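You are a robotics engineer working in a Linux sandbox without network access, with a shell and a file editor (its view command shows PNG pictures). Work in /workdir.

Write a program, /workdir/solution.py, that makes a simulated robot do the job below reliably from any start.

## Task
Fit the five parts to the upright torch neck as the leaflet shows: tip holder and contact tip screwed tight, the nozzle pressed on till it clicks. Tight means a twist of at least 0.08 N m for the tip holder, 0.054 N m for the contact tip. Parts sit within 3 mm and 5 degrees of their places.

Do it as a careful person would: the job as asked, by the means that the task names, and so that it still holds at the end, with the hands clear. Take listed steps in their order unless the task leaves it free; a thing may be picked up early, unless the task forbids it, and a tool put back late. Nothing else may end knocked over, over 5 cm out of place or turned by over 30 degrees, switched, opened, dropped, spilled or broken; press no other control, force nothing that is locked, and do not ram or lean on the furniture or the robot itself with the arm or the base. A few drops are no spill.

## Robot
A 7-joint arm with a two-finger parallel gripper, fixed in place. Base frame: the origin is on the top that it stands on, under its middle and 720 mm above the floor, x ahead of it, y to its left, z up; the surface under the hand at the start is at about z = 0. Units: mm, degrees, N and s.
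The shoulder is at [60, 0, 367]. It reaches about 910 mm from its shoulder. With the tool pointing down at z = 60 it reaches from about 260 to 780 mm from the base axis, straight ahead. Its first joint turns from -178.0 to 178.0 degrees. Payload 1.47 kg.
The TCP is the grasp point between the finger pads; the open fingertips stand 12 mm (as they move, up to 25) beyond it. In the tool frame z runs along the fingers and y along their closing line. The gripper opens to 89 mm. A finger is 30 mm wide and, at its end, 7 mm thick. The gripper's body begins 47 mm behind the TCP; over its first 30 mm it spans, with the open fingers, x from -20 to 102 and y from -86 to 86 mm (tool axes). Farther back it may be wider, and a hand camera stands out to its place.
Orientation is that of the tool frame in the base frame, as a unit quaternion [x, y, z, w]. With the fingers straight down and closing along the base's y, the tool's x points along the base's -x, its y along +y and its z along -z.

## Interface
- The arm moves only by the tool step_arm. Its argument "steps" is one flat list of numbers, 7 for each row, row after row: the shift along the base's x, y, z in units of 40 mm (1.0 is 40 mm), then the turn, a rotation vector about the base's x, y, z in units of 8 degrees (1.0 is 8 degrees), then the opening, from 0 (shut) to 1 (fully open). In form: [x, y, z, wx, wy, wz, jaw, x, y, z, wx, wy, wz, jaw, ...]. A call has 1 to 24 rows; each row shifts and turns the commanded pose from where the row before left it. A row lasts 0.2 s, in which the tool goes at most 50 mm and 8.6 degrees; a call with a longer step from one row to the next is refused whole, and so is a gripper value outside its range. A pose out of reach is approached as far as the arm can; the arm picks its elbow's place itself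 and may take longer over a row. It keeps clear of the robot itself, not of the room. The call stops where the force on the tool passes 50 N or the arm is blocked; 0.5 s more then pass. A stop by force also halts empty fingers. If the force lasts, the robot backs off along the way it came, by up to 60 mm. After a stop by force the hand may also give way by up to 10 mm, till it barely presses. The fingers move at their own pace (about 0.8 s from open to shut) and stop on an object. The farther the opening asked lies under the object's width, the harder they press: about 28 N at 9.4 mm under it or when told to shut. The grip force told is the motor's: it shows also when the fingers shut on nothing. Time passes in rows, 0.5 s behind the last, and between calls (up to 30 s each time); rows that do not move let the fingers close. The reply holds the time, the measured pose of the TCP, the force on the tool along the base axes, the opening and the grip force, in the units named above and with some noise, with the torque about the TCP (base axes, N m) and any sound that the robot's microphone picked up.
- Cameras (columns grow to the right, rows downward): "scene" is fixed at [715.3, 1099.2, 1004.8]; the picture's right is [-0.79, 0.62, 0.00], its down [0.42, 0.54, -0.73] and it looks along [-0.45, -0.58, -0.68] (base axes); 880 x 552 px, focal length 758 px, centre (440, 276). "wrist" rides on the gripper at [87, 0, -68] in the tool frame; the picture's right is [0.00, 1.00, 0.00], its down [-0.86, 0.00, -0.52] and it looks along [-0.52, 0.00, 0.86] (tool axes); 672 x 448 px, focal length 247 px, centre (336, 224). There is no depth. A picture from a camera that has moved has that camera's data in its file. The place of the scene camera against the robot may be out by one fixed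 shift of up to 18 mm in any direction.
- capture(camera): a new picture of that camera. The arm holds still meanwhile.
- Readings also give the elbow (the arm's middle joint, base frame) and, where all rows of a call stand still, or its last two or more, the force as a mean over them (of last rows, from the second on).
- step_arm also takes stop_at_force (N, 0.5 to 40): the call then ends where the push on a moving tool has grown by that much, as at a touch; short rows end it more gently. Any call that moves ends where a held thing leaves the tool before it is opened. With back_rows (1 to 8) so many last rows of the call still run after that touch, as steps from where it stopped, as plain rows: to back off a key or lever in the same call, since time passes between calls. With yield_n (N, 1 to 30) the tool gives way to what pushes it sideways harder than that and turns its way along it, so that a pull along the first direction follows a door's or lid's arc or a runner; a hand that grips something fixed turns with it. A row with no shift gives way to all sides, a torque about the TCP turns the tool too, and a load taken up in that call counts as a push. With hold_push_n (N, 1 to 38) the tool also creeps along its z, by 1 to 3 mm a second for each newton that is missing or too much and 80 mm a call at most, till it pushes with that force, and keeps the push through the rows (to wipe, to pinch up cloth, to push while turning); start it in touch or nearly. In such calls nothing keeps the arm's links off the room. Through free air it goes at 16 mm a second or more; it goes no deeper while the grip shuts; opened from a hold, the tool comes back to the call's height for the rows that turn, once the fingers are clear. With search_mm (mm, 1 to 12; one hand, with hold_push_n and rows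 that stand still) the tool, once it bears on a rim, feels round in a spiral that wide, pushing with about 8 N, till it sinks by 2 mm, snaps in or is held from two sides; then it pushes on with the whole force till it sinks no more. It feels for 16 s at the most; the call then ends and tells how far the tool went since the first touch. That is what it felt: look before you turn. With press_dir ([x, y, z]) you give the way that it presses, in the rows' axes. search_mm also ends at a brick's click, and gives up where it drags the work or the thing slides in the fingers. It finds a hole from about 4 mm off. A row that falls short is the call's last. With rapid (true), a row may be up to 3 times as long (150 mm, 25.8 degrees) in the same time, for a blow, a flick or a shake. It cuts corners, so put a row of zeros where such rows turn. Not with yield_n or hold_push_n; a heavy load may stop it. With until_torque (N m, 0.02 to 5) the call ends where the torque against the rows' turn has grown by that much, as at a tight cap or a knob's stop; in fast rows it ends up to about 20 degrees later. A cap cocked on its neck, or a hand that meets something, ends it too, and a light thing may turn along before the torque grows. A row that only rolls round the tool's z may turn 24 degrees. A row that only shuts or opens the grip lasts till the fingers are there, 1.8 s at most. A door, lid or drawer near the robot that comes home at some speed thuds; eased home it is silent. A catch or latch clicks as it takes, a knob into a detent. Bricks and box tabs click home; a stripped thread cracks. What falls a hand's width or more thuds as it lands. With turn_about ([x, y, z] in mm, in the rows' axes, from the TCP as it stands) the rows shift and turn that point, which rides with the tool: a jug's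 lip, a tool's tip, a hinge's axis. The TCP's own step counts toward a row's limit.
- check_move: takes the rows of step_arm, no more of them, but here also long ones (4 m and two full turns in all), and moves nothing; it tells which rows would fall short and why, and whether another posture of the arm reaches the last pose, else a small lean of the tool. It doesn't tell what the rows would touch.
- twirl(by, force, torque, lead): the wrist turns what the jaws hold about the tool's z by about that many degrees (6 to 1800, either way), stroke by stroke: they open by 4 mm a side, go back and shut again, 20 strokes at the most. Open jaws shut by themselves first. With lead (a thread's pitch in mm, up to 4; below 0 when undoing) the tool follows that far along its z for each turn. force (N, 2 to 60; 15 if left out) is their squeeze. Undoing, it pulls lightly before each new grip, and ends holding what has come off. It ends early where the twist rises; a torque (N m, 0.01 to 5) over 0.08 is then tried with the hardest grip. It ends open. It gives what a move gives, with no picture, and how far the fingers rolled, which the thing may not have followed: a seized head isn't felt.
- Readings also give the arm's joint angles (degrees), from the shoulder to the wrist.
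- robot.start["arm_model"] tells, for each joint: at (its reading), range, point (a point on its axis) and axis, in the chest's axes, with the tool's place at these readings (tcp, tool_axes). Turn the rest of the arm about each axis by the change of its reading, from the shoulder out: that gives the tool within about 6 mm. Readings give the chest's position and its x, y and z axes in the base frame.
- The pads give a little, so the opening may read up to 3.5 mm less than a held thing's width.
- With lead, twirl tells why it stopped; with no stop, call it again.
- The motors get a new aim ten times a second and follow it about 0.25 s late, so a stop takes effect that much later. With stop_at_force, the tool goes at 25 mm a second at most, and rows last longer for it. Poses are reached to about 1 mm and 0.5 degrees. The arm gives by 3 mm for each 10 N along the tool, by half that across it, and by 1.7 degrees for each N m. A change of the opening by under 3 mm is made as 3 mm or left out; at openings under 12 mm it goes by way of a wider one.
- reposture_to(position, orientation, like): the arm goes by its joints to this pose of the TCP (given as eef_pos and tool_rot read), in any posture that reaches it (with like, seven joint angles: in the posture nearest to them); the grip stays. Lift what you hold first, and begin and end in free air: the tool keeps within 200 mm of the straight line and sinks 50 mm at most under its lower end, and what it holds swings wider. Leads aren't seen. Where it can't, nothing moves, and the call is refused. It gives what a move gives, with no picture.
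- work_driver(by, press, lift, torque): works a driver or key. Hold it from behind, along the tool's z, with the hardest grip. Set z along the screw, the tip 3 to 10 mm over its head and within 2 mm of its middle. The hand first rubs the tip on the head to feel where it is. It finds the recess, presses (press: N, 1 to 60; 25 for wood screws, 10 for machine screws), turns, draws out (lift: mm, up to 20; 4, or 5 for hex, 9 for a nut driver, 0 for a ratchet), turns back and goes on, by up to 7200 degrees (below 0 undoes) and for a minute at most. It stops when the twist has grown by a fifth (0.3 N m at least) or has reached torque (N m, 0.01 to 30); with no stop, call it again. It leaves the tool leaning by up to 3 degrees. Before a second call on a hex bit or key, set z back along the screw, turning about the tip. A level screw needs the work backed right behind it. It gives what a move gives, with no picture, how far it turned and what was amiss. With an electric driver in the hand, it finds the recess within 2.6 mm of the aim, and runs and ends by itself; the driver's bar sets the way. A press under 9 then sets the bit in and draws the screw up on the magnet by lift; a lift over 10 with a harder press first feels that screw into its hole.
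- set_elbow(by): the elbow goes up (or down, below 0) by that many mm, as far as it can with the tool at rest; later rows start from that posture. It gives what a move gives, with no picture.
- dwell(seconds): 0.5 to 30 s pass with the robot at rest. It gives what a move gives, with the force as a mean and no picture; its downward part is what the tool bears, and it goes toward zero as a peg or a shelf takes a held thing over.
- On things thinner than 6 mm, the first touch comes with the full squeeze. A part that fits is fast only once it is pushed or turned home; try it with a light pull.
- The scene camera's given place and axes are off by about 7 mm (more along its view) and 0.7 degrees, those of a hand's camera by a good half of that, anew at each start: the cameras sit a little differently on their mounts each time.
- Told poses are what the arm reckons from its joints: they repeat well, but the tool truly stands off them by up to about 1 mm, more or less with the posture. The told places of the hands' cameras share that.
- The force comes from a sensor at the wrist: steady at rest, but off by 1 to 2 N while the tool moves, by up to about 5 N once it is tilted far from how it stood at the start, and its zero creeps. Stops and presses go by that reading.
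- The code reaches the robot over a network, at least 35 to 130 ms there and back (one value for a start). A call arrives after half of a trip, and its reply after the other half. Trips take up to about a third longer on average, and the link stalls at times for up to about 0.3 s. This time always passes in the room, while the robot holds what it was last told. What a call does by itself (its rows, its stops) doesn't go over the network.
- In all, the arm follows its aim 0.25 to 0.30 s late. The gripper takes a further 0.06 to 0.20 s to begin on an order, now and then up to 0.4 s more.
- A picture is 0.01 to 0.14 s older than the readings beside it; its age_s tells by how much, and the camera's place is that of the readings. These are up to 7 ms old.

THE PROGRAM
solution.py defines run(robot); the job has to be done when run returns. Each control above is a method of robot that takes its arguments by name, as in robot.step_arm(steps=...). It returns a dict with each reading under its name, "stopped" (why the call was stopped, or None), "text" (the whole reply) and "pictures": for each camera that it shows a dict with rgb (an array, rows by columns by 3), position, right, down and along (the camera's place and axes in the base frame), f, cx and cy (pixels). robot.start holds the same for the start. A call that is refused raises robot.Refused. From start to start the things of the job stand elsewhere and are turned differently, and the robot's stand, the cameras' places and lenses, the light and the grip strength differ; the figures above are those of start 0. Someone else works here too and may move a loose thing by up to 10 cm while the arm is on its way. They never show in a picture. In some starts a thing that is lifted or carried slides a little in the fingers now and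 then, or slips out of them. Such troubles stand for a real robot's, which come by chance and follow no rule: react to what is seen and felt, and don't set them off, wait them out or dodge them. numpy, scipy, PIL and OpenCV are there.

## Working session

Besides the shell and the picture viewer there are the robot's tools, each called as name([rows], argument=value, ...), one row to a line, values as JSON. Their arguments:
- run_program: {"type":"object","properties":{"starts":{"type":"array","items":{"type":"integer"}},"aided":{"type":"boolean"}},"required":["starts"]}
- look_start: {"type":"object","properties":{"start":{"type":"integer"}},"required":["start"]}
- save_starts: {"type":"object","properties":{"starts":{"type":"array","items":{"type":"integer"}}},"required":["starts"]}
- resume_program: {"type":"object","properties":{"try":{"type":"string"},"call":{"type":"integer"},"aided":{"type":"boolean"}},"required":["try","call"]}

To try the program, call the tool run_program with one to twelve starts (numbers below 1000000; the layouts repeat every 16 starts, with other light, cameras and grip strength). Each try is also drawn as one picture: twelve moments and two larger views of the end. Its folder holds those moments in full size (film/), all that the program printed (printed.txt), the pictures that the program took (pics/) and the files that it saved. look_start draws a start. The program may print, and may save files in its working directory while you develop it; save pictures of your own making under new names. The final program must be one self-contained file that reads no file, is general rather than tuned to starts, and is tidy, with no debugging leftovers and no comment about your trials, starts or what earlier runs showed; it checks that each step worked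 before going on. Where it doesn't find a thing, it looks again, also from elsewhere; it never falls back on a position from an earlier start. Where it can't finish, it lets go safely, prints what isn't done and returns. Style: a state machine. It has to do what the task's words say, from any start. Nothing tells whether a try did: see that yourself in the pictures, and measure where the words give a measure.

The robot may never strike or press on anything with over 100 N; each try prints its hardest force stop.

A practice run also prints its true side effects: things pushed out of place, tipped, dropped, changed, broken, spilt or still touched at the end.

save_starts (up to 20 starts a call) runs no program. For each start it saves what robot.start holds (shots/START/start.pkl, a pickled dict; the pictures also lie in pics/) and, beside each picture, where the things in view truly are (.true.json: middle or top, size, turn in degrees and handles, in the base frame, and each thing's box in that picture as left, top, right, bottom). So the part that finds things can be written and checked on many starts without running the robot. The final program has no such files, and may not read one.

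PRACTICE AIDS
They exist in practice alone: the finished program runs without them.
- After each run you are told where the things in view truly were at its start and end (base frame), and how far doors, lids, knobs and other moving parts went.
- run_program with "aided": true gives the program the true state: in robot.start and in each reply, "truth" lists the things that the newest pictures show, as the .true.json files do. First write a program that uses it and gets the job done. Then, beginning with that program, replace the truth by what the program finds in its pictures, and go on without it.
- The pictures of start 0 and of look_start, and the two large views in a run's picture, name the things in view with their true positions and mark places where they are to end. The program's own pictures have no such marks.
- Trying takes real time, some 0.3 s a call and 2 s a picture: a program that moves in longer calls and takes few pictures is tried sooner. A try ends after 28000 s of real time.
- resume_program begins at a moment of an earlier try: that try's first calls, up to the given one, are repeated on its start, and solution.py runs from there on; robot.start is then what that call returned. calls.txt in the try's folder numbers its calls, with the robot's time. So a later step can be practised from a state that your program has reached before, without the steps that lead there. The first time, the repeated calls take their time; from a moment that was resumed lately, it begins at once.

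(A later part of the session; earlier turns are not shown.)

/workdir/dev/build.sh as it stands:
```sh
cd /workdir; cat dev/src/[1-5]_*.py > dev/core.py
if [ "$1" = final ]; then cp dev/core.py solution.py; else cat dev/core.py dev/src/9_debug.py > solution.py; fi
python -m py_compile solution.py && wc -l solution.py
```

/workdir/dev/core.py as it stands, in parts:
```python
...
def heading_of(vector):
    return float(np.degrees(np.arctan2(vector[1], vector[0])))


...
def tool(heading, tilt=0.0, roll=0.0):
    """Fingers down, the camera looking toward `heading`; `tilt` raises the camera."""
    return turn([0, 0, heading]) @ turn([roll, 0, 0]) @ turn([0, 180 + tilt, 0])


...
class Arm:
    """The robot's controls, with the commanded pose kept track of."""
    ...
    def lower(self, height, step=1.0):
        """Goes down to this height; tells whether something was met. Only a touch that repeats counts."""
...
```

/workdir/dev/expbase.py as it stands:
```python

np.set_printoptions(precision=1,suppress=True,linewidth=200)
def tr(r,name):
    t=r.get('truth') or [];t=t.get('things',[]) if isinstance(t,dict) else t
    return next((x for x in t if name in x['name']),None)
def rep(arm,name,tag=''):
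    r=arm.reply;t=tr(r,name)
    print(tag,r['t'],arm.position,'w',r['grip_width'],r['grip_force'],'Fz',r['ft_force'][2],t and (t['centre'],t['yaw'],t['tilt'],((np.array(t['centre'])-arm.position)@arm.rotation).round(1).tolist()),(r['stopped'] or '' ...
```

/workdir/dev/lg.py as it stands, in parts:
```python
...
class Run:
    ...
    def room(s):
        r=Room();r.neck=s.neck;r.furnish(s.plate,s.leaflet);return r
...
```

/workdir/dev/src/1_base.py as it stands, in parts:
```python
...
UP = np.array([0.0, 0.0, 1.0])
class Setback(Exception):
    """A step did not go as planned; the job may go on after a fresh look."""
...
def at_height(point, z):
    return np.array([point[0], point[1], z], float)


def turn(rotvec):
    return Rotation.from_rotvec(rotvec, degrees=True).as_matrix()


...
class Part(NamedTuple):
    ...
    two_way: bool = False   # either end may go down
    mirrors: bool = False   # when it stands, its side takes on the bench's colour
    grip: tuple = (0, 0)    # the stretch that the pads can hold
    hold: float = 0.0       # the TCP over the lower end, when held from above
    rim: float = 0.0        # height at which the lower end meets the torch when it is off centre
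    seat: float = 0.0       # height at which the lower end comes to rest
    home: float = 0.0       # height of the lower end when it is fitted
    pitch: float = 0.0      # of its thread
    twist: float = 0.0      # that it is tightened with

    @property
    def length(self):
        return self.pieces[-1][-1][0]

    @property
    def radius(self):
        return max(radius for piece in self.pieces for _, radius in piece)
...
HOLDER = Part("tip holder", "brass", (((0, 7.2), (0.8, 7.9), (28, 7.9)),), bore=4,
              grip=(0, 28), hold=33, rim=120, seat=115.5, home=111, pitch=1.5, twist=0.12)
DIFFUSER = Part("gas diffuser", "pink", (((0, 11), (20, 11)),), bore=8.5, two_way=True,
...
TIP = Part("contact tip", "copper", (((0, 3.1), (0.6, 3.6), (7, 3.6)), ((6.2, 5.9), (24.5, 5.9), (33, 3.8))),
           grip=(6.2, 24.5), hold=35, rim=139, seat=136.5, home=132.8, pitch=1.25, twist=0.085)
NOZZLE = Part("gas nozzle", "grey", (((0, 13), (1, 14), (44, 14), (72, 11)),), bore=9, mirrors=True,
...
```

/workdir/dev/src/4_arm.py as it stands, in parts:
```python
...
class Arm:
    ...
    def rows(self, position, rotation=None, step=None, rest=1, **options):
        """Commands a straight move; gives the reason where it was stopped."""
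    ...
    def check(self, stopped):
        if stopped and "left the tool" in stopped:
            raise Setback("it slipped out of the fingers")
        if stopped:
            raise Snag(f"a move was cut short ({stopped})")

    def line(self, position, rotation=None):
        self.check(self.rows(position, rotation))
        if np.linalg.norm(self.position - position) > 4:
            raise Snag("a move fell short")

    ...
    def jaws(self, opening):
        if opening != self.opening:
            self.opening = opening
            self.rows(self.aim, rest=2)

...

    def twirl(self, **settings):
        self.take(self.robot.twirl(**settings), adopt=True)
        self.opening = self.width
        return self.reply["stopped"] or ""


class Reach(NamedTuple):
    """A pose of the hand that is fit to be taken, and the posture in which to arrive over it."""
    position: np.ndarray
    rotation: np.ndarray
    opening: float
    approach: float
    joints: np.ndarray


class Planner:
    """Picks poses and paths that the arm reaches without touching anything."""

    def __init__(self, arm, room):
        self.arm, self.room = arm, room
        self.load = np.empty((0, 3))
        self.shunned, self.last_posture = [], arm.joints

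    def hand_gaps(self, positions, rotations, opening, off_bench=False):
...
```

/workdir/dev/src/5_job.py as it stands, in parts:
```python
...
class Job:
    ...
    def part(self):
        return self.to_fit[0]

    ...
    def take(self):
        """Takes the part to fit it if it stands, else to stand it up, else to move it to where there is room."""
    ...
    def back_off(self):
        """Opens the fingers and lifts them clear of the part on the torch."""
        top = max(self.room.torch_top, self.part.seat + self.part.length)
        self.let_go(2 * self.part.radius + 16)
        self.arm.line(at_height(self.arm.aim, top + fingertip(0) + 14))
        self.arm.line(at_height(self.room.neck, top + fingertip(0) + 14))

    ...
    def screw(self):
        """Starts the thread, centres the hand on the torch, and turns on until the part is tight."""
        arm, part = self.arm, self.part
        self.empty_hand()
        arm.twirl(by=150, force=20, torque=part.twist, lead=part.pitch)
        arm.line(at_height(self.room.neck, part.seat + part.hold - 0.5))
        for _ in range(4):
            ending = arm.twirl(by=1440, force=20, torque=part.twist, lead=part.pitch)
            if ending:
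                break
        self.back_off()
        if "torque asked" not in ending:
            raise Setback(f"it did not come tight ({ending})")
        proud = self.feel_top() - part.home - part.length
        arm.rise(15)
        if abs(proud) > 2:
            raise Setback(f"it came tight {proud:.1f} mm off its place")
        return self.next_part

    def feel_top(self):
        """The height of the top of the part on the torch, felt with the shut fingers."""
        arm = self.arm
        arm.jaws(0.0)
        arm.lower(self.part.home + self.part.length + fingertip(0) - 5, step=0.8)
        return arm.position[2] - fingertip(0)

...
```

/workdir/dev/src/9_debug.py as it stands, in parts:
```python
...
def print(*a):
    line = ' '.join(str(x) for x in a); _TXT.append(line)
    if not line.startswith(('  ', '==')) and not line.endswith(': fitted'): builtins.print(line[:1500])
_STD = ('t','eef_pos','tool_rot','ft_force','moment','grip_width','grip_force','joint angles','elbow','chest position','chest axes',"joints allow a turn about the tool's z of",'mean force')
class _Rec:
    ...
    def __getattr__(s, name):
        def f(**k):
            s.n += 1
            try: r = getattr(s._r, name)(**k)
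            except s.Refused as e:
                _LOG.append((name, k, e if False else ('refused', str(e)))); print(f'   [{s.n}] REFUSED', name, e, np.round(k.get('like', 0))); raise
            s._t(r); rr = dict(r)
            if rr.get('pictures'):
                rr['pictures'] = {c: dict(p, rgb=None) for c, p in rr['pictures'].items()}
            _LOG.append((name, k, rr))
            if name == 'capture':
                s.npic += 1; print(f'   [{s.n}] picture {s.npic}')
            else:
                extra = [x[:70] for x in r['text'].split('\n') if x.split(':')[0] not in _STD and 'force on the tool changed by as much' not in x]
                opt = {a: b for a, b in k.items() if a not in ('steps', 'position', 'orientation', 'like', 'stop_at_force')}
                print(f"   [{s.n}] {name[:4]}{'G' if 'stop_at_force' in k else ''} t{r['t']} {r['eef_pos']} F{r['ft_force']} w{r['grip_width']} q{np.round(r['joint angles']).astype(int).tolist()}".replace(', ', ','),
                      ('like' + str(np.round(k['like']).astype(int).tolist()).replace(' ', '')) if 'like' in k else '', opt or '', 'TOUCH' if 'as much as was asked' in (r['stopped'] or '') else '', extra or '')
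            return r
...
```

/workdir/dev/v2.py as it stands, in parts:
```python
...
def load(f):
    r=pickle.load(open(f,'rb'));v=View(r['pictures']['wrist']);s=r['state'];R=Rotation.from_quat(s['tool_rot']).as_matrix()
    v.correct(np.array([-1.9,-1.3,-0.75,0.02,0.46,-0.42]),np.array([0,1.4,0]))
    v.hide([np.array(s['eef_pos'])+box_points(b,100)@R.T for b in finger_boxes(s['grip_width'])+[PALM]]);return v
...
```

```bash
cd /workdir/dev; python - <<'E'
p='src/1_base.py';s=open(p).read()
s=s.replace("twist: float = 0.0      # that it is tightened with","twist: float = 0.0      # the least at which it counts as tight")
s=s.replace("twist=0.12)","twist=0.08)").replace("twist=0.085)","twist=0.054)")
open(p,'w').write(s)
p='src/4_arm.py';s=open(p).read()
a=s.index('    def twirl(');b=s.index('class Reach(')
s=s[:a]+'''    def twirl(self, **settings):
        """Runs a part down its thread; tells whether something stopped it."""
        self.take(self.robot.twirl(**settings), adopt=True)
        self.opening = self.width
        return bool(self.reply["stopped"])

    def twist_after(self, angle):
        """Turns the hand clockwise and reads the wrist's twist before it can ease off."""
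        self.check(self.rows(self.aim, turn(-angle * UP) @ self.aim_rotation, rest=0))
        return self.reply["moment"][2]

    def tighten(self, goal):
        """Grips the part between the fingers and turns it on in small steps; gives the twist that it has taken."""
        self.twist_after(min(100 - self.joints[6], 0))
        idle = np.mean([self.twist_after(0) for _ in range(4)])
        self.jaws(0.0)
        twists = [self.twist_after(3) - idle]
        while len(twists) < 2 or np.mean(twists[-2:]) < goal and len(twists) < 14:
            twists.append(self.twist_after(3) - idle)
        return np.mean(twists[-2:])


'''+s[b:]
open(p,'w').write(s)
p='src/5_job.py';s=open(p).read()
a=s.index('        arm.twirl(by=150');b=s.index('        proud = self.feel_top()')
s=s[:a]+'''        goal, enough, twist = 1.55 * part.twist, 1.25 * part.twist, 0.0
        arm.twirl(by=150, force=20, torque=goal, lead=part.pitch)
        arm.line(at_height(self.room.neck, part.seat + part.hold - 0.5))
        for _ in range(4):
            if arm.twirl(by=1440, force=20, torque=goal, lead=part.pitch):
                twist = arm.tighten(goal)
            if twist >= enough:
                break
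        self.back_off()
        if twist < enough:
            raise Setback(f"it did not come tight ({twist:.3f} N m)")
        print(f"{part.name}: tightened with {twist:.3f} N m")
'''+s[b:]
open(p,'w').write(s)
p='src/9_debug.py';s=open(p).read()
s=s.replace("not line.endswith(': fitted')","not line.endswith((': fitted','N m'))")
s=s.replace("""w{r['grip_width']} q""","""M{r['moment'][2]} w{r['grip_width']} q""")
open(p,'w').write(s)
E
cat > summ.py <<'E'
import pickle,glob,sys,re,numpy as np
from scipy.spatial.transform import Rotation
def yaw(r,name):
    t=r.get('truth') or [];t=t.get('things',[]) if isinstance(t,dict) else t
    return next((x['yaw'] for x in t if name in x['name']),None)
for d in sorted(glob.glob('/workdir/runs/'+sys.argv[1])):
    L=pickle.load(open(d+'/log.pkl','rb'));out=[];last=None;tight=None
    for k,(n,a,r) in enumerate(L):
        if not isinstance(r,dict) or n in('capture','start'):continue
        if n=='twirl' and a['by']>200:
            out.append(f"tw{r.get('fingers rolled')}"+('' if 'torque asked' in (r['stopped'] or '') else '!'+str(r['stopped'])[:50]));tight=[] if r['stopped'] else None;idle=[]
            name='holder' if a['lead']>1.4 else 'contact';y0=yaw(r,name)
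        elif tight is not None and n=='step_arm':
            if a['steps'][6]==0:
                if a['steps'][5]:tight.append(round(100*(r['moment'][2]-np.mean(idle[-4:]))))
            elif tight: out.append(str(tight).replace(' ','')+(f"+{(y0-yaw(r,name))%360:.0f}" if y0 is not None else ''));tight=None
            else: idle.append(r['moment'][2])
        if 'search_mm' in a: out.append(f"S{r['eef_pos'][2]:.0f}")
        if 'heard' in r['text']:
            h=[l for l in r['text'].split('\n') if 'heard' in l][0][7:]
            out.append(h+(f"({last['ft_force'][2]}N z{r['eef_pos'][2]})" if 'snap' in h else ''))
        last=r
    print(d.split('/')[-1],' '.join(out))
E
sh build.sh
```

```text
1663 solution.py
```

run_program(starts=[2,3,4,5,7,8], aided=true)

```text
start 2: the program ran to its end; ended at 1219 s after 674 calls; force stops 0; side effects: none; picture: runs/031_start2/film.png
truly, at the start (base frame, mm): insulating ring middle [324.0, 426.0, 6.0], turned 178.0 degrees; gas diffuser middle [560.0, 482.0, 10.0], turned 160.0 degrees; tip holder middle [423.0, 108.0, 8.0], turned 13.0 degrees; contact tip middle [225.0, 354.0, 6.0], turned -88.0 degrees; gas nozzle middle [663.0, 266.0, 14.0], turned -44.0 degrees; leaflet middle [504.0, -54.0, 133.0], turned -176.0 degrees
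truly, at the end (base frame, mm): insulating ring middle [435.0, 252.0, 91.0], turned 154.0 degrees; contact tip middle [435.0, 252.0, 149.0], turned 58.0 degrees; gas nozzle middle [435.0, 252.0, 133.0], turned -45.0 degrees; leaflet middle [504.0, -55.0, 133.0], turned -176.0 degrees
tip holder: it slipped out of the fingers
tip holder: not found
contact tip: it slipped out of the fingers
gas nozzle: a move fell short
gas nozzle: it did not meet the bench at the bench's height
gas nozzle: it did not meet the bench at the bench's height
gas nozzle: it did not meet the bench at the bench's height
gas nozzle: it did not meet the bench at the bench's height
gas nozzle: it did not meet the bench at the bench's height
gas nozzle: it did not meet the bench at the bench's height
gas nozzle: it did not meet the bench at the bench's height
gas nozzle: it did not meet the bench at the bench's height
gas nozzle: a move fell short
gas nozzle: a move fell short
gas nozzle: a move fell short
gas nozzle: a move fell short
gas nozzle: it slipped out of the fingers
All five parts are fitted.

start 3: the program ran to its end; ended at 1513 s after 918 calls; force stops 0; side effects: none; picture: runs/031_start3/film.png
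truly, at the start (base frame, mm): insulating ring middle [649.0, 402.0, 6.0], turned -54.0 degrees; gas diffuser middle [382.0, 276.0, 10.0], turned 26.0 degrees; tip holder middle [438.0, 20.0, 8.0], turned 71.0 degrees; contact tip middle [367.0, 136.0, 6.0], turned -20.0 degrees; gas nozzle middle [639.0, 159.0, 14.0], turned 162.0 degrees; leaflet middle [680.0, -42.0, 133.0], turned -139.0 degrees
truly, at the end (base frame, mm): insulating ring middle [482.0, 203.0, 91.0], turned -61.0 degrees; contact tip middle [483.0, 203.0, 149.0], turned 150.0 degrees; gas nozzle middle [483.0, 203.0, 133.0], turned -108.0 degrees; leaflet middle [682.0, -45.0, 133.0], turned -140.0 degrees
insulating ring: it is no longer where it was
tip holder: it slipped out of the fingers
tip holder: it slipped out of the fingers
tip holder: it did not come tight (-0.007 N m)
tip holder: it did not come tight (0.000 N m)
tip holder: it slipped out of the fingers
gas nozzle: it slipped out of the fingers
gas nozzle: it slipped out of the fingers
All five parts are fitted.

start 4: the program ran to its end; ended at 1970 s after 1039 calls; force stops 1, the hardest at 52 N; side effects: none; picture: runs/031_start4/film.png
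truly, at the start (base frame, mm): insulating ring middle [526.0, 98.0, 6.0], turned -125.0 degrees; gas diffuser middle [386.0, 174.0, 10.0], turned 36.0 degrees; tip holder middle [406.0, 269.0, 8.0], turned -115.0 degrees; contact tip middle [394.0, 15.0, 6.0], turned -156.0 degrees; gas nozzle middle [636.0, 323.0, 14.0], turned -7.0 degrees; leaflet middle [687.0, -56.0, 133.0], turned -148.0 degrees
truly, at the end (base frame, mm): insulating ring middle [483.0, 203.0, 91.0], turned 132.0 degrees; gas diffuser middle [725.0, 179.0, 11.0], turned -164.0 degrees; tip holder middle [483.0, 203.0, 125.0], turned 79.0 degrees; contact tip middle [483.0, 203.0, 149.0], turned -105.0 degrees; gas nozzle middle [524.0, 468.0, 36.0], turned -173.0 degrees
insulating ring: the fingers shut to 0.0 mm, which is not its width
tip holder: it slipped out of the fingers
tip holder: it slipped out of the fingers
tip holder: it did not meet the bench at the bench's height
tip holder: it slipped out of the fingers
tip holder: it did not come tight (0.010 N m)
tip holder: it slipped out of the fingers
gas nozzle: no click; it stands 6.6 mm proud
gas nozzle: no click; it stands 2.0 mm proud
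gas nozzle: it does not go onto the torch
gas nozzle: it did not meet the bench at the bench's height
gas nozzle: it did not meet the bench at the bench's height
gas nozzle: it did not meet the bench at the bench's height
gas nozzle: it did not meet the bench at the bench's height
gas nozzle: it did not meet the bench at the bench's height
gas nozzle: it did not meet the bench at the bench's height
gas nozzle: it did not meet the bench at the bench's height
gas nozzle: it did not meet the bench at the bench's height
gas nozzle: it did not meet the bench at the bench's height
gas nozzle: it did not meet the bench at the bench's height
gas nozzle: it did not meet the bench at the bench's height
gas nozzle: it did not meet the bench at the bench's height
gas nozzle: it did not meet the bench at the bench's height
gas nozzle: it did not meet the bench at the bench's height
Not done: gas nozzle

start 5: the program ran to its end; ended at 906 s after 462 calls; force stops 1, the hardest at 50 N; side effects: none; picture: runs/031_start5/film.png
truly, at the start (base frame, mm): insulating ring middle [521.0, -462.0, 6.0], turned -129.0 degrees; gas diffuser middle [297.0, -309.0, 10.0], turned 176.0 degrees; tip holder middle [459.0, -147.0, 8.0], turned 30.0 degrees; contact tip middle [341.0, -173.0, 6.0], turned -122.0 degrees; gas nozzle middle [437.0, -413.0, 14.0], turned -148.0 degrees
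truly, at the end (base frame, mm): insulating ring middle [415.0, -270.0, 91.0], turned -112.0 degrees; contact tip middle [415.0, -271.0, 149.0], turned 83.0 degrees; gas nozzle middle [415.0, -271.0, 133.0], turned -50.0 degrees; leaflet middle [186.0, -496.0, 133.0], turned 144.0 degrees
gas nozzle: it slipped out of the fingers
All five parts are fitted.

start 7: the program ran to its end; ended at 757 s after 386 calls; force stops 0; side effects: none; picture: runs/031_start7/film.png
truly, at the start (base frame, mm): insulating ring middle [206.0, 305.0, 6.0], turned 151.0 degrees; gas diffuser middle [264.0, 287.0, 10.0], turned -88.0 degrees; tip holder middle [294.0, 545.0, 8.0], turned 72.0 degrees; contact tip middle [332.0, 673.0, 6.0], turned -101.0 degrees; gas nozzle middle [311.0, 604.0, 14.0], turned 168.0 degrees
truly, at the end (base frame, mm): insulating ring middle [202.0, 415.0, 91.0], turned 158.0 degrees; contact tip middle [202.0, 415.0, 149.0], turned -44.0 degrees; gas nozzle middle [202.0, 415.0, 133.0], turned -48.0 degrees; leaflet middle [-29.0, 510.0, 133.0], turned 105.0 degrees
All five parts are fitted.

start 8: the program ran to its end; ended at 971 s after 534 calls; force stops 0; side effects: none; picture: runs/031_start8/film.png
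truly, at the start (base frame, mm): insulating ring middle [115.0, 392.0, 6.0], turned 114.0 degrees; gas diffuser middle [278.0, 354.0, 10.0], turned -128.0 degrees; tip holder middle [211.0, 317.0, 8.0], turned -161.0 degrees; contact tip middle [162.0, 475.0, 6.0], turned 140.0 degrees; gas nozzle middle [239.0, 730.0, 14.0], turned -139.0 degrees; leaflet middle [-70.0, 542.0, 133.0], turned 103.0 degrees
truly, at the end (base frame, mm): insulating ring middle [252.0, 465.0, 91.0], turned 160.0 degrees; contact tip middle [252.0, 465.0, 149.0], turned 93.0 degrees; gas nozzle middle [252.0, 465.0, 133.0], turned -97.0 degrees; leaflet middle [-70.0, 542.0, 133.0], turned 103.0 degrees
contact tip: it slipped out of the fingers
contact tip: it slipped out of the fingers
gas nozzle: it slipped out of the fingers
All five parts are fitted.
```

```bash
cd /workdir; python dev/summ.py '031*'; grep -n "" runs/031_start2/debug.txt | awk -F: '/== search gas nozzle/{f=1} f' | grep -v "refine\|picture\|candidates" | sed 's/^[0-9]*://; s/gas //' | cut -c1-210 | sed -n 1,75p
```

```text
031_start2 tw899.0 [11,18]+0 thud tw913.0 [8,10]+6 snap(28.3N z193.1)
== search nozzle held None truth ([663.0, 266.0, 14.0], 90)
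   [409] step t777.3 [434.2,252.5,204.3] F[-0.2,0.0,-0.1] M-0.01 w59.5 q[20,7,14,131,-3,42,8]    
   choose Reach([424.86 203.29 250.  ] z[ 0.  0. -1.] o60 q[ 29.  -4.   0. 135.   0.  49. 130.]) 0.0s
   [410] repo t780.5 [424.9,203.5,250.2] F[0.0,-0.4,-0.6] M-0.01 w59.5 q[19,-4,10,135,1,49,129] like[29,-4,0,135,0,49,130]   
   [411] step t781.5 [425.1,203.6,250.2] F[-0.1,-0.2,-0.1] M-0.01 w59.5 q[19,-4,10,135,1,49,130]    
   choose Reach([483.49 242.81 250.  ] z[-0.  0. -1.] o60 q[ 30.   9.   0. 120.   0.  52.  41.]) 0.0s
   [413] repo t784.2 [483.1,243.0,249.8] F[-0.3,0.1,0.0] M-0.01 w59.5 q[27,9,3,120,0,52,41] like[30,9,0,120,0,52,41]   
   [414] step t785.2 [483.0,242.9,250.0] F[-0.3,0.0,0.1] M-0.01 w59.5 q[27,9,3,120,0,52,41]    
   choose Reach([443.97 301.44 250.  ] z[-0. -0. -1.] o60 q[ 38.   9.   0. 120.  -0.  52. -41.]) 0.0s
   [416] repo t787.7 [443.6,301.5,249.5] F[-0.1,0.0,0.0] M-0.01 w59.5 q[37,9,1,120,0,52,-40] like[38,9,0,120,0,52,-41]   
   [417] step t788.7 [443.6,301.4,249.5] F[-0.2,0.0,0.2] M-0.01 w59.5 q[37,9,1,120,0,52,-40]    
   choose Reach([385.34 261.92 250.  ] z[ 0. -0. -1.] o60 q[  39.   -4.   -0.  135.   -0.   49. -130.]) 0.0s
   [419] repo t791.3 [385.1,262.1,249.8] F[0.1,-0.1,0.4] M0.0 w59.5 q[34,-4,5,135,0,49,-130] like[39,-4,0,135,0,49,-130]   
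   [420] step t792.3 [385.1,262.2,249.8] F[0.2,-0.2,0.0] M0.0 w59.5 q[34,-4,5,135,0,49,-130]    
== inspect nozzle held None truth ([663.0, 266.0, 14.0], 90)
   choose Reach([661.42 267.87  80.  ] z[ 0. -0. -1.] o60 q[  24.   56.    0.   75.   -0.   50. -136.]) 0.1s
   [422] repo t796.8 [661.1,268.2,81.1] F[-0.3,-0.3,0.2] M-0.01 w59.5 q[24,55,-1,75,1,49,-136] like[24,56,0,75,0,50,-136]   
   [423] step t798.6 [661.3,268.1,80.7] F[0.0,-0.1,0.0] M-0.01 w59.5 q[24,55,-1,75,1,49,-136]    
   identify (0.88 P([663.52 267.04  14.  ] az-41.9 el0.0) 2.32) 0.2s
   choose Reach([663.52 267.04  80.  ] z[-0. -0. -1.] o60 q[ 24.  56.  -0.  74.  -0.  50. -56.]) 0.1s
   [425] repo t801.4 [663.2,267.1,80.0] F[-0.1,0.0,0.1] M-0.01 w59.5 q[24,56,0,74,0,50,-56] like[24,56,0,74,0,50,-56]   
   [426] step t802.4 [663.2,267.2,80.1] F[0.0,0.1,0.1] M0.0 w59.5 q[24,56,0,74,0,50,-56]    
   identify (0.89 P([662.64 266.42  14.  ] az-44.1 el0.0) 4.41) 0.3s
== take nozzle held None truth ([663.0, 266.0, 14.0], 90)
   choose Reach([662.04 267.01  29.29] z[-0.22  0.22 -0.95] o46 q[18. 65.  2. 59. 16. 66. 55.]) 0.0s
   [428] repo t805.9 [662.1,266.3,74.6] F[0.1,-0.3,-0.3] M-0.01 w59.5 q[18,64,1,59,17,66,55] like[18,65,2,59,16,66,55]   
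   [429] step t806.9 [662.1,266.3,74.4] F[-0.1,-0.3,-0.4] M-0.02 w59.5 q[18,64,1,59,17,66,55]    
   [430] step t808.3 [662.5,267.2,74.2] F[-0.2,-0.4,-0.2] M-0.02 w45.6 q[18,65,1,59,17,66,55]    
   [432] step t809.5 [661.7,267.8,74.5] F[0.3,-0.6,-0.2] M-0.01 w45.6 q[18,64,1,59,17,65,55]    
   [433] stepG t813.3 [661.1,267.9,35.9] F[0.3,-0.3,0.2] M0.0 w45.6 q[18,69,1,57,17,63,54]    
   [434] stepG t816.3 [661.2,268.1,27.1] F[-0.2,0.0,1.3] M0.0 w45.6 q[18,70,1,56,17,63,54]    
   [435] step t817.9 [661.8,267.3,28.2] F[-0.4,-1.0,3.7] M0.01 w28.1 q[18,70,1,56,17,63,55]    
   [436] step t819.7 [661.0,267.9,71.5] F[0.1,0.0,-1.4] M0.0 w28.1 q[18,64,1,59,17,65,55]    
== roll_over nozzle held P([ 4.23  0.   13.56] az-0.0 el-17.7) truth ([662.0, 266.0, 57.0], 90)
   choose Reach([602.37 299.89  36.24] z[ 0.81 -0.5  -0.31] o44 q[ 48.  57.  -0.  93. -89.  69. 149.]) 0.7s
   [437] step t822.9 [659.8,267.8,160.7] F[0.0,-0.1,-1.3] M-0.02 w28.1 q[18,56,1,60,16,73,57]    
   [438] step t825.4 [611.5,226.4,92.2] F[-0.3,-0.3,-0.9] M0.0 w28.1 q[36,57,-14,71,-3,70,79]    
   [439] step t827.9 [608.3,222.8,78.7] F[-0.2,0.0,-1.0] M0.01 w28.1 q[62,62,-32,86,-29,57,108]    
   [440] repo t829.3 [608.4,223.2,79.0] F[0.0,0.1,-1.0] M0.02 w28.1 q[40,57,-2,83,-56,70,121] like[39,57,0,83,-57,71,121]   
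   [441] step t831.5 [602.3,299.7,80.8] F[-0.5,-0.3,-0.7] M0.06 w28.1 q[57,58,-11,94,-83,63,149]    
   [442] step t832.5 [602.0,299.9,80.8] F[-0.6,-0.2,-0.7] M0.07 w28.1 q[57,58,-11,94,-83,63,149]    
   [443] stepG t836.1 [602.6,299.7,44.1] F[-0.2,0.2,-0.5] M-0.01 w28.1 q[56,64,-10,89,-83,63,151]    
   [444] stepG t840.8 [602.8,299.6,34.4] F[-0.3,0.2,0.6] M-0.01 w28.1 q[56,66,-10,88,-83,63,151]   TOUCH 
   [445] stepG t842.3 [602.7,299.7,34.3] F[-0.4,0.3,1.0] M0.0 w28.1 q[56,66,-10,88,-83,63,151]   TOUCH 
   [446] step t843.9 [602.7,299.7,34.3] F[-0.7,0.2,0.4] M0.03 w43.9 q[56,66,-10,88,-83,63,151]    
   [447] step t845.3 [602.3,299.4,115.7] F[-0.1,0.0,0.3] M0.0 w43.9 q[57,53,-11,97,-82,63,147]    
== inspect nozzle held None truth ([615.0, 292.0, 36.0], 0)
   [448] step t846.9 [602.2,299.4,115.2] F[-0.2,0.1,0.4] M0.0 w60.0 q[57,53,-11,97,-82,63,147]    
   choose Reach([614.74 292.18 113.44] z[ 0.  0. -1.] o60 q[ 28.  46.   0.  87.   0.  48. 128.]) 0.1s
   [449] repo t849.6 [614.9,292.2,113.7] F[-0.3,-0.1,-0.2] M-0.01 w60.0 q[28,46,-1,87,1,48,127] like[28,46,0,87,0,48,128]   
   [450] step t850.6 [614.7,292.1,113.5] F[-0.1,0.1,0.0] M-0.01 w60.0 q[28,46,-1,87,1,48,127]    
   identify (0.98 P([615.4  292.71  36.  ] az0.0 el90.0) 11.10) 0.1s
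   choose Reach([615.4  292.71 117.  ] z[-0.  0. -1.] o60 q[28. 45. -0. 87.  0. 48. 28.]) 0.1s
   [452] repo t853.7 [615.5,292.8,117.0] F[0.1,-0.2,0.2] M0.0 w60.0 q[26,45,2,86,-2,48,29] like[28,45,0,87,0,48,28]   
   [453] step t854.7 [615.4,292.8,116.9] F[0.3,-0.3,0.3] M-0.01 w60.0 q[26,45,2,86,-2,48,29]    
   identify (0.97 P([615.31 292.42  36.  ] az0.0 el90.0) 10.44) 0.2s
== take nozzle held None truth ([616.0, 292.0, 36.0], 0)
   choose Reach([615.31 292.42  42.  ] z[-0. -0. -1.] o46 q[28. 46.  0. 87.  0. 47. -0.]) 0.1s
   [455] repo t856.4 [615.7,292.1,112.0] F[0.1,-0.2,0.3] M-0.01 w60.0 q[27,46,1,87,-1,48,0] like[28,46,0,87,0,47,0]   
   [456] step t857.4 [615.7,292.1,112.1] F[0.1,-0.1,0.2] M-0.01 w60.0 q[27,46,1,87,-1,48,0]    
   [457] step t858.8 [615.7,292.0,112.1] F[-0.1,0.1,0.1] M-0.01 w46.0 q[27,46,1,87,-1,48,0]    
   [459] step t860.0 [614.5,292.8,112.2] F[-0.3,-0.3,-0.1] M0.0 w46.0 q[27,46,1,87,-1,47,0]    
   [460] stepG t865.4 [614.8,292.4,54.8] F[0.0,-0.1,0.4] M-0.01 w46.0 q[27,52,1,86,-1,42,0]    
   [461] stepG t866.4 [615.1,292.4,49.5] F[-0.5,0.0,0.5] M0.0 w46.0 q[27,53,1,85,-1,42,0]    
   [462] stepG t868.8 [614.9,292.6,42.5] F[-0.1,-0.5,0.4] M0.0 w46.0 q[27,54,1,85,-1,41,0]    
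   [463] step t870.6 [615.0,292.6,42.5] F[0.2,-0.5,-0.1] M0.0 w28.1 q[27,54,1,85,-1,41,0]    
   [464] step t872.8 [615.1,292.6,112.1] F[-0.2,-0.3,-0.8] M-0.01 w23.2 q[27,46,1,87,-1,48,0]    
== carry_to_torch nozzle held P([-0.14  0.    6.5 ] az0.0 el-90.0) truth ([613.0, 293.0, 59.0], 4)
   choose Reach([434.53 252.44 222.3 ] z[-0. -0. -1.] o28 q[ 34.   3.  -0. 129.  -0.  48.  -0.]) 0.0s
   [465] step t875.0 [565.9,289.7,182.4] F[-0.1,-0.4,-0.8] M-0.01 w23.2 q[28,31,2,99,-2,50,1]    
   [466] step t877.2 [505.1,275.6,239.0] F[-0.2,-0.1,-0.5] M-0.01 w23.2 q[29,16,3,112,-1,53,1]    
   [467] step t879.4 [434.5,252.4,278.2] F[-0.2,-0.2,-0.5] M0.0 w23.2 q[29,0,4,126,0,55,0]    
   [468] step t880.9 [434.2,252.0,237.5] F[-0.3,0.0,-1.2] M-0.01 w23.2 q[29,3,5,129,0,48,0]    
   [469] step t881.9 [434.5,252.2,238.1] F[-0.1,0.0,-0.9] M0.0 w23.2 q[29,3,5,129,-1,48,0]    
   [470] step t883.1 [435.9,254.0,229.1] F[-1.2,0.4,7.9] M-0.01 w23.2 q[29,4,5,129,-1,46,0]    
numpy/_core/fromnumeric.py:3860: RuntimeWarning: Mean of empty slice.
  return _methods._mean(a, axis=axis, dtype=dtype,
numpy/_core/_methods.py:144: RuntimeWarning: invalid value encountered in scalar divide
  ret = ret.dtype.type(ret / rcount)
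Traceback (most recent call last):
  File "/workdir/dev/summ.py", line 15, in <module>
    if a['steps'][5]:tight.append(round(100*(r['moment'][2]-np.mean(idle[-4:]))))
                                  ~~~~~^^^^^^^^^^^^^^^^^^^^^^^^^^^^^^^^^^^^^^^^^
ValueError: cannot convert float NaN to integer
```

```bash
cd /workdir; sed -i "s/if a\['steps'\]\[5\]:tight.append/if a['steps'][5] and idle:tight.append/" dev/summ.py; python dev/summ.py '031*' 2>&1 | cut -c1-600; awk '/== slip_on gas nozzle/{f=1} f' runs/031_start4/debug.txt | grep -v "refine\|picture\|candidates\|choose" | sed 's/gas //; s/ q\[[^]]*\]//; s/ M[-0-9.]*//' | cut -c1-170 | sed -n 1,100p
```

```text
031_start2 tw899.0 [11,18]+0 thud tw913.0 [8,10]+6 snap(28.3N z193.1)
031_start3 S152 tw50.0!the grip shut on nothing tw0.0!the jaws are shut, and hold nothing tw0.0!the jaws are shut, and hold nothing tw0.0!the jaws are shut, and hold nothing S153 [1,4,2,0,0,0]+139 tw50.0!the grip shut on nothing tw0.0!the jaws are shut, and hold nothing tw0.0!the jaws are shut, and hold nothing tw0.0!the jaws are shut, and hold nothing [0,-3,-6,-8]+295 tw899.0 [16,15]+5 tw919.0 [13,12]+1 thud snap(21.0N z193.5)
031_start4 thud thud S154 S154 S154 tw0.0!the jaws are shut, and hold nothing tw0.0!the jaws are shut, and hold nothing tw0.0!the jaws are shut, and hold nothing tw0.0!the jaws are shut, and hold nothing [-2]+323 tw900.0 [17,13]+1 tw914.0 [9,9]+5 S162 S151 snap(41.8N z195.4) pop S154 S151 S148 snap(-0.1N z148.0) S148 pop S161 S154 S151 S148 snap(0.9N z147.8) S147 pop S155 S151 S149 S147 snap(0.9N z147.1) S146 pop
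031_start5 tw898.0 [20,18]+2 S139 tw912.0 [10,9]+6 thud snap(27.3N z193.8)
031_start7 tw913.0 [13,13]+4 tw903.0 [9,10]+6 snap(16.8N z193.2)
031_start8 tw878.0 [15,20]+3 thud tw919.0 [8,8,10]+8 snap(30.7N z193.4)
== slip_on nozzle held P([ 0.35 -0.    6.6 ] az0.0 el-90.0) truth ([483.0, 203.0, 216.0], 0)
   [770] step t1360.8 [482.5,202.3,222.9] F[-0.4,-0.5,-0.9] w27.3    
   measure_slide P([482.82 202.43 216.2 ] az103.2 el89.8) 0.0s
   [772] step t1362.0 [482.7,202.7,214.9] F[-0.6,-0.6,-0.8] w27.3    
   [773] stepG t1365.9 [483.3,202.6,176.9] F[-0.3,-0.5,-0.9] w27.3    
   [774] stepG t1367.8 [483.5,202.8,173.5] F[-0.4,-0.4,0.3] w27.3   TOUCH 
   [775] stepG t1369.3 [483.5,202.7,173.5] F[-0.7,-0.7,0.8] w27.3   TOUCH 
   [776] step t1374.6 [482.1,201.1,161.9] F[-0.2,-0.6,0.9] w27.3  {'hold_push_n': 7.0, 'search_mm': 3.0}  ['the tool went since the first touch: [-1.6, -1.8, -11.5]', 'st
   [777] stepG t1376.0 [482.2,201.2,161.8] F[-0.3,-0.7,0.7] w27.3   TOUCH 
   [778] step t1380.3 [481.4,201.7,150.7] F[-0.2,-0.7,1.2] w27.3  {'hold_push_n': 7.0, 'search_mm': 3.0}  ['the tool went since the first touch: [-1.0, 0.1, -11.0]', 'sto
   [779] stepG t1381.7 [481.6,201.7,150.6] F[-0.1,-0.6,0.8] w27.3   TOUCH 
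== press nozzle held P([ 0.35 -0.    6.7 ] az0.0 el-90.0) truth ([481.0, 202.0, 145.0], 5)
   [780] step t1383.5 [481.6,201.8,150.6] F[-0.4,-0.5,0.1] w43.7    
   [781] step t1384.8 [481.1,202.1,215.2] F[-0.6,-0.5,0.1] w43.7    
   [782] step t1385.8 [483.5,203.0,215.0] F[-0.4,-0.6,0.2] w43.7    
   [783] step t1387.7 [483.4,202.9,214.9] F[-0.6,-0.5,0.5] w0.0    
   [784] stepG t1391.8 [483.1,202.8,204.1] F[-0.6,-0.6,0.9] w0.0   TOUCH 
   [785] stepG t1393.2 [483.3,202.9,204.1] F[-0.5,-0.6,0.9] w0.0   TOUCH 
   [786] step t1394.4 [483.5,203.0,204.0] F[-1.5,-1.1,4.1] w0.0    
   [787] step t1395.7 [483.4,203.2,203.8] F[-1.7,-1.7,8.7] w0.0    
   [788] step t1396.9 [483.7,203.5,203.9] F[-4.3,-2.0,12.9] w0.0    
   [789] step t1398.2 [483.5,203.5,203.8] F[-3.4,-2.2,14.0] w0.0    
   [790] step t1399.4 [483.6,203.6,203.7] F[-4.0,-2.6,15.9] w0.0    
   [791] step t1400.7 [483.6,203.3,203.5] F[-3.9,-1.8,17.4] w0.0    
   [792] step t1401.9 [483.4,203.2,203.4] F[-3.5,-1.3,18.1] w0.0    
   [793] step t1403.2 [483.4,202.8,202.9] F[-4.0,-1.5,19.5] w0.0    
   [794] step t1404.4 [483.4,202.8,202.6] F[-4.9,-2.0,21.6] w0.0    
   [795] step t1405.7 [483.5,202.8,202.4] F[-5.8,-2.3,23.7] w0.0    
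   [796] step t1406.9 [483.5,202.9,202.3] F[-6.6,-3.0,25.8] w0.0    
   [797] step t1408.2 [483.5,203.3,201.3] F[-6.3,-3.6,26.1] w0.0    
   [798] step t1409.4 [483.1,202.7,200.9] F[-7.1,-4.3,27.9] w0.0    
   [799] step t1410.7 [483.2,202.7,200.7] F[-8.9,-4.0,30.0] w0.0    
   [800] step t1411.9 [483.1,202.8,200.6] F[-8.9,-5.2,31.8] w0.0    
   [801] step t1413.2 [483.1,202.8,200.4] F[-9.8,-5.7,33.8] w0.0    
   [802] step t1414.4 [483.0,202.9,200.4] F[-10.8,-6.1,35.8] w0.0    
   [803] step t1415.7 [483.0,202.9,200.3] F[-11.8,-6.6,37.9] w0.0    
   [804] step t1416.9 [483.0,202.9,200.2] F[-12.7,-7.1,39.8] w0.0    
   [805] step t1418.2 [483.1,202.9,200.0] F[-14.7,-8.0,43.9] w0.0    
   [806] step t1419.4 [483.1,202.9,199.9] F[-15.6,-8.3,45.9] w0.0    
   [807] step t1420.5 [483.1,203.0,200.0] F[-1.2,-0.8,1.6] w0.0    ['stops so far: 1, the hardest at 52 N', 'stopped in row 3: the force on the tool passed its limit at 5
   [808] step t1421.5 [483.1,203.0,200.9] F[-0.5,-0.5,0.2] w0.0    ['stops so far: 1, the hardest at 52 N']
   [809] step t1422.6 [483.1,203.2,212.9] F[-0.4,-0.4,0.2] w0.0    ['stops so far: 1, the hardest at 52 N']
nozzle: no click; it stands 6.6 mm proud
== recover nozzle held None truth ([484.0, 205.0, 138.0], 3)
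   [810] step t1423.8 [483.0,203.1,212.6] F[-0.5,-0.5,0.3] w0.0    ['stops so far: 1, the hardest at 52 N']
   [811] step t1424.9 [482.9,202.8,227.1] F[-0.4,-0.5,0.1] w0.0    ['stops so far: 1, the hardest at 52 N']
== retake nozzle held None truth ([484.0, 205.0, 138.0], 3)
   [812] step t1426.7 [483.0,202.7,227.1] F[-0.4,-0.4,0.1] w52.1    ['stops so far: 1, the hardest at 52 N']
   [813] repo t1427.7 [483.2,202.3,252.7] F[0.0,0.0,0.7] w52.1 like[26,5,0,124,0,51,0]   ['stops so far: 1, the hardest at 52 N']
   [814] step t1428.8 [483.4,202.4,251.9] F[-0.4,-0.4,0.2] w52.1    ['stops so far: 1, the hardest at 52 N']
   [815] step t1429.8 [483.2,202.9,237.0] F[-0.5,-0.4,0.1] w52.1    ['stops so far: 1, the hardest at 52 N']
   [816] stepG t1435.3 [483.2,202.4,179.4] F[-0.5,-0.5,0.3] w52.1    ['stops so far: 1, the hardest at 52 N']
   [817] stepG t1438.5 [483.3,202.4,147.9] F[-0.4,-0.5,0.4] w52.1    ['stops so far: 1, the hardest at 52 N']
   [818] step t1440.4 [482.7,202.6,148.9] F[-0.8,0.1,0.9] w27.3    ['stops so far: 1, the hardest at 52 N']
   measure_slide P([483.11 202.8  136.66] az0.0 el90.0) 0.1s
== press nozzle held P([ 0.46  0.   12.24] az0.0 el-90.0) truth ([485.0, 204.0, 138.0], 3)
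   [820] step t1442.3 [482.8,202.6,148.9] F[-0.5,-0.4,0.2] w43.7    ['stops so far: 1, the hardest at 52 N']
   [821] step t1443.5 [483.1,202.8,217.0] F[-0.7,-0.4,0.2] w43.7    ['stops so far: 1, the hardest at 52 N']
   [822] step t1444.6 [483.1,202.8,216.6] F[-0.3,-0.5,0.3] w43.7    ['stops so far: 1, the hardest at 52 N']
   [823] step t1446.6 [483.1,202.8,216.6] F[-0.4,-0.4,0.2] w0.0    ['stops so far: 1, the hardest at 52 N']
   [824] stepG t1452.4 [483.2,202.5,199.5] F[-0.2,-0.1,0.6] w0.0   TOUCH ['stops so far: 1, the hardest at 52 N']
   [825] stepG t1453.6 [483.1,202.4,199.5] F[-0.4,-0.3,0.7] w0.0   TOUCH ['stops so far: 1, the hardest at 52 N']
   [826] step t1454.9 [483.3,202.5,199.5] F[-1.8,-1.0,4.2] w0.0    ['stops so far: 1, the hardest at 52 N']
   [827] step t1456.1 [483.8,203.2,199.3] F[-2.1,-2.1,9.2] w0.0    ['stops so far: 1, the hardest at 52 N']
   [828] step t1457.3 [483.9,203.2,199.2] F[-4.0,-3.1,13.1] w0.0    ['stops so far: 1, the hardest at 52 N']
   [829] step t1458.6 [483.8,203.2,199.2] F[-3.2,-2.1,14.3] w0.0    ['stops so far: 1, the hardest at 52 N']
   [830] step t1459.8 [483.8,203.3,199.2] F[-3.9,-3.8,17.9] w0.0    ['stops so far: 1, the hardest at 52 N']
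   [831] step t1461.1 [483.7,203.3,199.1] F[-3.3,-3.1,18.8] w0.0    ['stops so far: 1, the hardest at 52 N']
   [832] step t1462.3 [483.7,203.3,199.1] F[-4.0,-3.4,20.7] w0.0    ['stops so far: 1, the hardest at 52 N']
   [833] step t1463.6 [483.6,203.2,199.0] F[-3.7,-2.7,21.7] w0.0    ['stops so far: 1, the hardest at 52 N']
   [834] step t1464.8 [483.6,203.2,198.9] F[-4.4,-3.1,23.7] w0.0    ['stops so far: 1, the hardest at 52 N']
   [835] step t1466.1 [483.7,203.2,198.8] F[-5.5,-3.6,25.7] w0.0    ['stops so far: 1, the hardest at 52 N']
   [836] step t1467.3 [483.7,203.1,198.6] F[-5.1,-2.8,26.7] w0.0    ['stops so far: 1, the hardest at 52 N']
   [837] step t1468.5 [483.7,203.1,198.4] F[-5.9,-3.2,28.6] w0.0    ['stops so far: 1, the hardest at 52 N']
   [838] step t1469.8 [483.7,203.1,198.2] F[-5.9,-4.6,30.2] w0.0    ['stops so far: 1, the hardest at 52 N']
   [839] step t1471.0 [483.6,203.1,198.1] F[-5.4,-4.1,31.3] w0.0    ['stops so far: 1, the hardest at 52 N']
   [840] step t1472.3 [483.5,202.9,197.9] F[-6.1,-4.4,33.3] w0.0    ['stops so far: 1, the hardest at 52 N']
   [841] step t1473.5 [483.5,202.9,197.7] F[-7.1,-4.7,35.1] w0.0    ['stops so far: 1, the hardest at 52 N']
   [842] step t1474.8 [483.4,203.1,197.3] F[-5.2,-4.7,35.7] w0.0    ['stops so far: 1, the hardest at 52 N']
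   [843] step t1476.0 [483.4,203.0,196.9] F[-5.8,-5.1,37.5] w0.0    ['stops so far: 1, the hardest at 52 N']
   [844] step t1477.3 [483.3,203.0,196.1] F[-6.8,-5.6,39.6] w0.0    ['stops so far: 1, the hardest at 52 N']
   [845] step t1478.5 [483.3,203.0,195.7] F[-7.9,-6.0,41.8] w0.0    ['stops so far: 1, the hardest at 52 N']
   [846] step t1479.8 [483.3,202.9,195.4] F[-7.7,-6.1,41.9] w0.0    ['heard: snap', 'stops so far: 1, the hardest at 52 N']
   [847] step t1481.4 [483.6,203.6,197.7] F[-0.5,-0.6,0.3] w0.0    ['stops so far: 1, the hardest at 52 N']
   [848] step t1482.5 [483.9,202.9,213.0] F[-0.2,-0.6,0.1] w0.0    ['stops so far: 1, the hardest at 52 N']
nozzle: no click; it stands 2.0 mm proud
== recover nozzle held None truth ([485.0, 204.0, 134.0], 4)
   [849] step t1483.7 [483.8,202.9,212.7] F[-0.3,-0.5,0.1] w0.0    ['stops so far: 1, the hardest at 52 N']
   [850] step t1484.8 [484.4,202.7,227.8] F[-0.2,-0.6,0.2] w0.0    ['stops so far: 1, the hardest at 52 N']
== retake nozzle held None truth ([485.0, 204.0, 134.0], 4)
   [851] step t1486.6 [484.4,202.8,227.7] F[-0.4,-0.5,0.2] w52.4    ['stops so far: 1, the hardest at 52 N']
   [852] repo t1487.6 [483.2,202.7,252.2] F[-0.3,-0.7,0.0] w52.4 like[26,5,0,124,0,51,0]   ['stops so far: 1, the hardest at 52 N']
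   [853] step t1488.6 [483.3,202.7,252.1] F[-0.3,-0.6,0.3] w52.4    ['stops so far: 1, the hardest at 52 N']
   [854] step t1489.7 [482.4,202.2,237.5] F[-0.3,-0.5,0.5] w52.4    ['stops so far: 1, the hardest at 52 N']
   [855] stepG t1495.1 [483.2,202.8,179.4] F[-0.3,-0.6,0.4] w52.4    ['stops so far: 1, the hardest at 52 N']
   [856] stepG t1498.4 [483.3,202.7,148.1] F[-0.4,-0.8,0.4] w52.4    ['stops so far: 1, the hardest at 52 N']
   [857] step t1500.0 [483.3,202.8,148.1] F[-0.6,-0.4,0.5] w27.3    ['stops so far: 1, the hardest at 52 N']
   measure_slide P([483.15 202.73 149.72] az0.0 el90.0) 0.1s
== slip_on nozzle held P([-0.17 -0.   -1.62] az0.0 el-90.0) truth ([485.0, 204.0, 134.0], 4)
   [859] step t1502.5 [482.7,202.6,215.7] F[-0.4,-0.4,-0.9] w27.3    ['heard: pop', 'stops so far: 1, the hardest at 52 N']
```

```bash
cd /workdir/dev; grep "END" ../runs/031_start4/debug.txt; cat core.py expbase.py > ../solution.py; cat >> ../solution.py <<'E'
def run(robot):
    arm=Arm(robot);arm.opening=0.0;R=tool(round(heading_of(-arm.rotation[:,0])));neck=np.array([483.1,202.8,0])
    def show(tag=''):
        r=arm.reply;t=tr(r,'nozzle');print(f"{tag}{(arm.position-neck).round(1).tolist()} F{r['ft_force']} w{r['grip_width']} T{t['centre']}{t['tilt']}".replace(', ',',').replace('.0,',',').replace('.0]',']'),[l for l in r['text'].split('\n') if 'heard' in l] or '',(r['stopped'] or '')[18:50])
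    show();print(arm.rotation[:,2].round(3).tolist())
    arm.rows(at_height(neck,arm.aim[2]),R,rest=2);show()
    arm.lower(140,0.8);show()
    zero=np.array([-0.5,-0.5,-0.3])
    for k in range(40):
        f=np.array(arm.reply['ft_force'])-zero
        s=arm.rows(arm.aim+0.12*f*[1,1,0]+0.5*(neck-arm.position)*[1,1,0]-2*UP,rest=2);show()
        if s or 'snap' in arm.reply['text'] or arm.position[2]<120:break
    arm.rows(arm.position+1*UP);arm.jaws(44);show()
E
```

```text
  END [483.06 202.91   0.  ] [ 0.43 -0.23 -7.48 -0.34 -0.28  0.16] [ 0.44 -1.78 -0.  ] cpu 43 left ['gas nozzle']
```

resume_program(try="031_start4", call=779, aided=true)

```text
start 4: the program ran to its end; ended at 1414 s after 25 calls; force stops 0; side effects: th nozzle is still touched; picture: runs/032_start4/film.png
truly, at the start (base frame, mm): insulating ring middle [526.0, 98.0, 6.0], turned -125.0 degrees; gas diffuser middle [386.0, 174.0, 10.0], turned 36.0 degrees; tip holder middle [406.0, 269.0, 8.0], turned -115.0 degrees; contact tip middle [394.0, 15.0, 6.0], turned -156.0 degrees; gas nozzle middle [636.0, 323.0, 14.0], turned -7.0 degrees; leaflet middle [687.0, -56.0, 133.0], turned -148.0 degrees
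truly, at the end (base frame, mm): insulating ring middle [483.0, 203.0, 91.0], turned 131.0 degrees; gas nozzle middle [485.0, 204.0, 134.0], turned 161.0 degrees; leaflet middle [687.0, -56.0, 133.0], turned -148.0 degrees
[-1.5,-1.2,150.6] F[-0.1,-0.6,0.8] w27.3 T[481,202,145]5  the force on the tool changed by
[0.026, 0.022, -0.999]
[-0.9,-0.3,150.8] F[-1,-1,1.3] w27.3 T[482,203,145]3  
[-0.9,-0.2,150.8] F[-0.7,-0.4,0.4] w27.3 T[482,203,145]3  the force on the tool changed by
[-0.8,-0.1,150.7] F[-4.1,-2.5,5.6] w27.3 T[482,203,145]3  
[-0.4,0,148] F[-3,-1.3,3] w27.3 T[483,203,142]0  
[-0.4,-0.1,147.5] F[-3.3,-1.7,5.6] w27.3 T[483,203,141]0  
[-0.4,0,145.5] F[-3.1,-1.7,5.3] w27.3 T[483,203,139]0  
[-0.2,0.2,145.1] F[-4.1,-2.1,8.1] w27.3 T[483,203,139]1  
[0.4,0.2,144.4] F[-4,-1.6,11] w27.3 T[484,204,139]2  
[0.7,0.3,144.1] F[-4,-1.1,12.6] w27.3 T[485,204,138]3  
[0.7,0.5,143.8] F[-3.4,-1.7,15.6] w26.7 T[485,204,138]4  
[0.7,0.5,143.5] F[-3.8,-1.5,17.5] w26.7 T[485,204,138]4  
[1.1,0.6,141.3] F[-3.7,-1.3,17.5] w26.7 T[485,204,138]4  
[0.9,0.6,140.6] F[-1.1,-0.6,17.6] w26.7 T[485,204,138]4  
[1,0.7,138.8] F[-1,-0.3,17.9] w26.7 T[485,204,138]4  
[0.8,0.9,136.4] F[-0.2,0.5,18.2] w26.7 T[485,204,138]4  
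[0.8,1,136.2] F[-1.3,0.1,20.6] w26.7 T[485,204,138]4  
[0.8,0.5,133.2] F[0.1,1.3,18.2] w26.7 T[485,204,137]4  
[0.8,0.5,133.1] F[-1.1,0.5,21.9] w26.7 T[485,204,137]4  
[0.2,0.2,129.2] F[1,0.3,18.1] w26.7 T[485,204,137]4  
[0.2,0.2,129.1] F[0.2,-0.1,21.4] w26.7 T[485,204,137]4  
[0.4,0,127.4] F[-1.5,0.3,22.6] w26.7 T[485,204,137]4  
[0.1,0.2,126] F[-0.8,-0.6,23.2] w26.7 T[485,204,136]4  
[0.1,0.1,124.1] F[-1.9,-1.2,25.1] w26.7 T[484,204,134]4 ['heard: snap'] 
[0.4,0.1,124.3] F[-0.1,-0.3,0.4] w43.7 T[485,204,134]4
```

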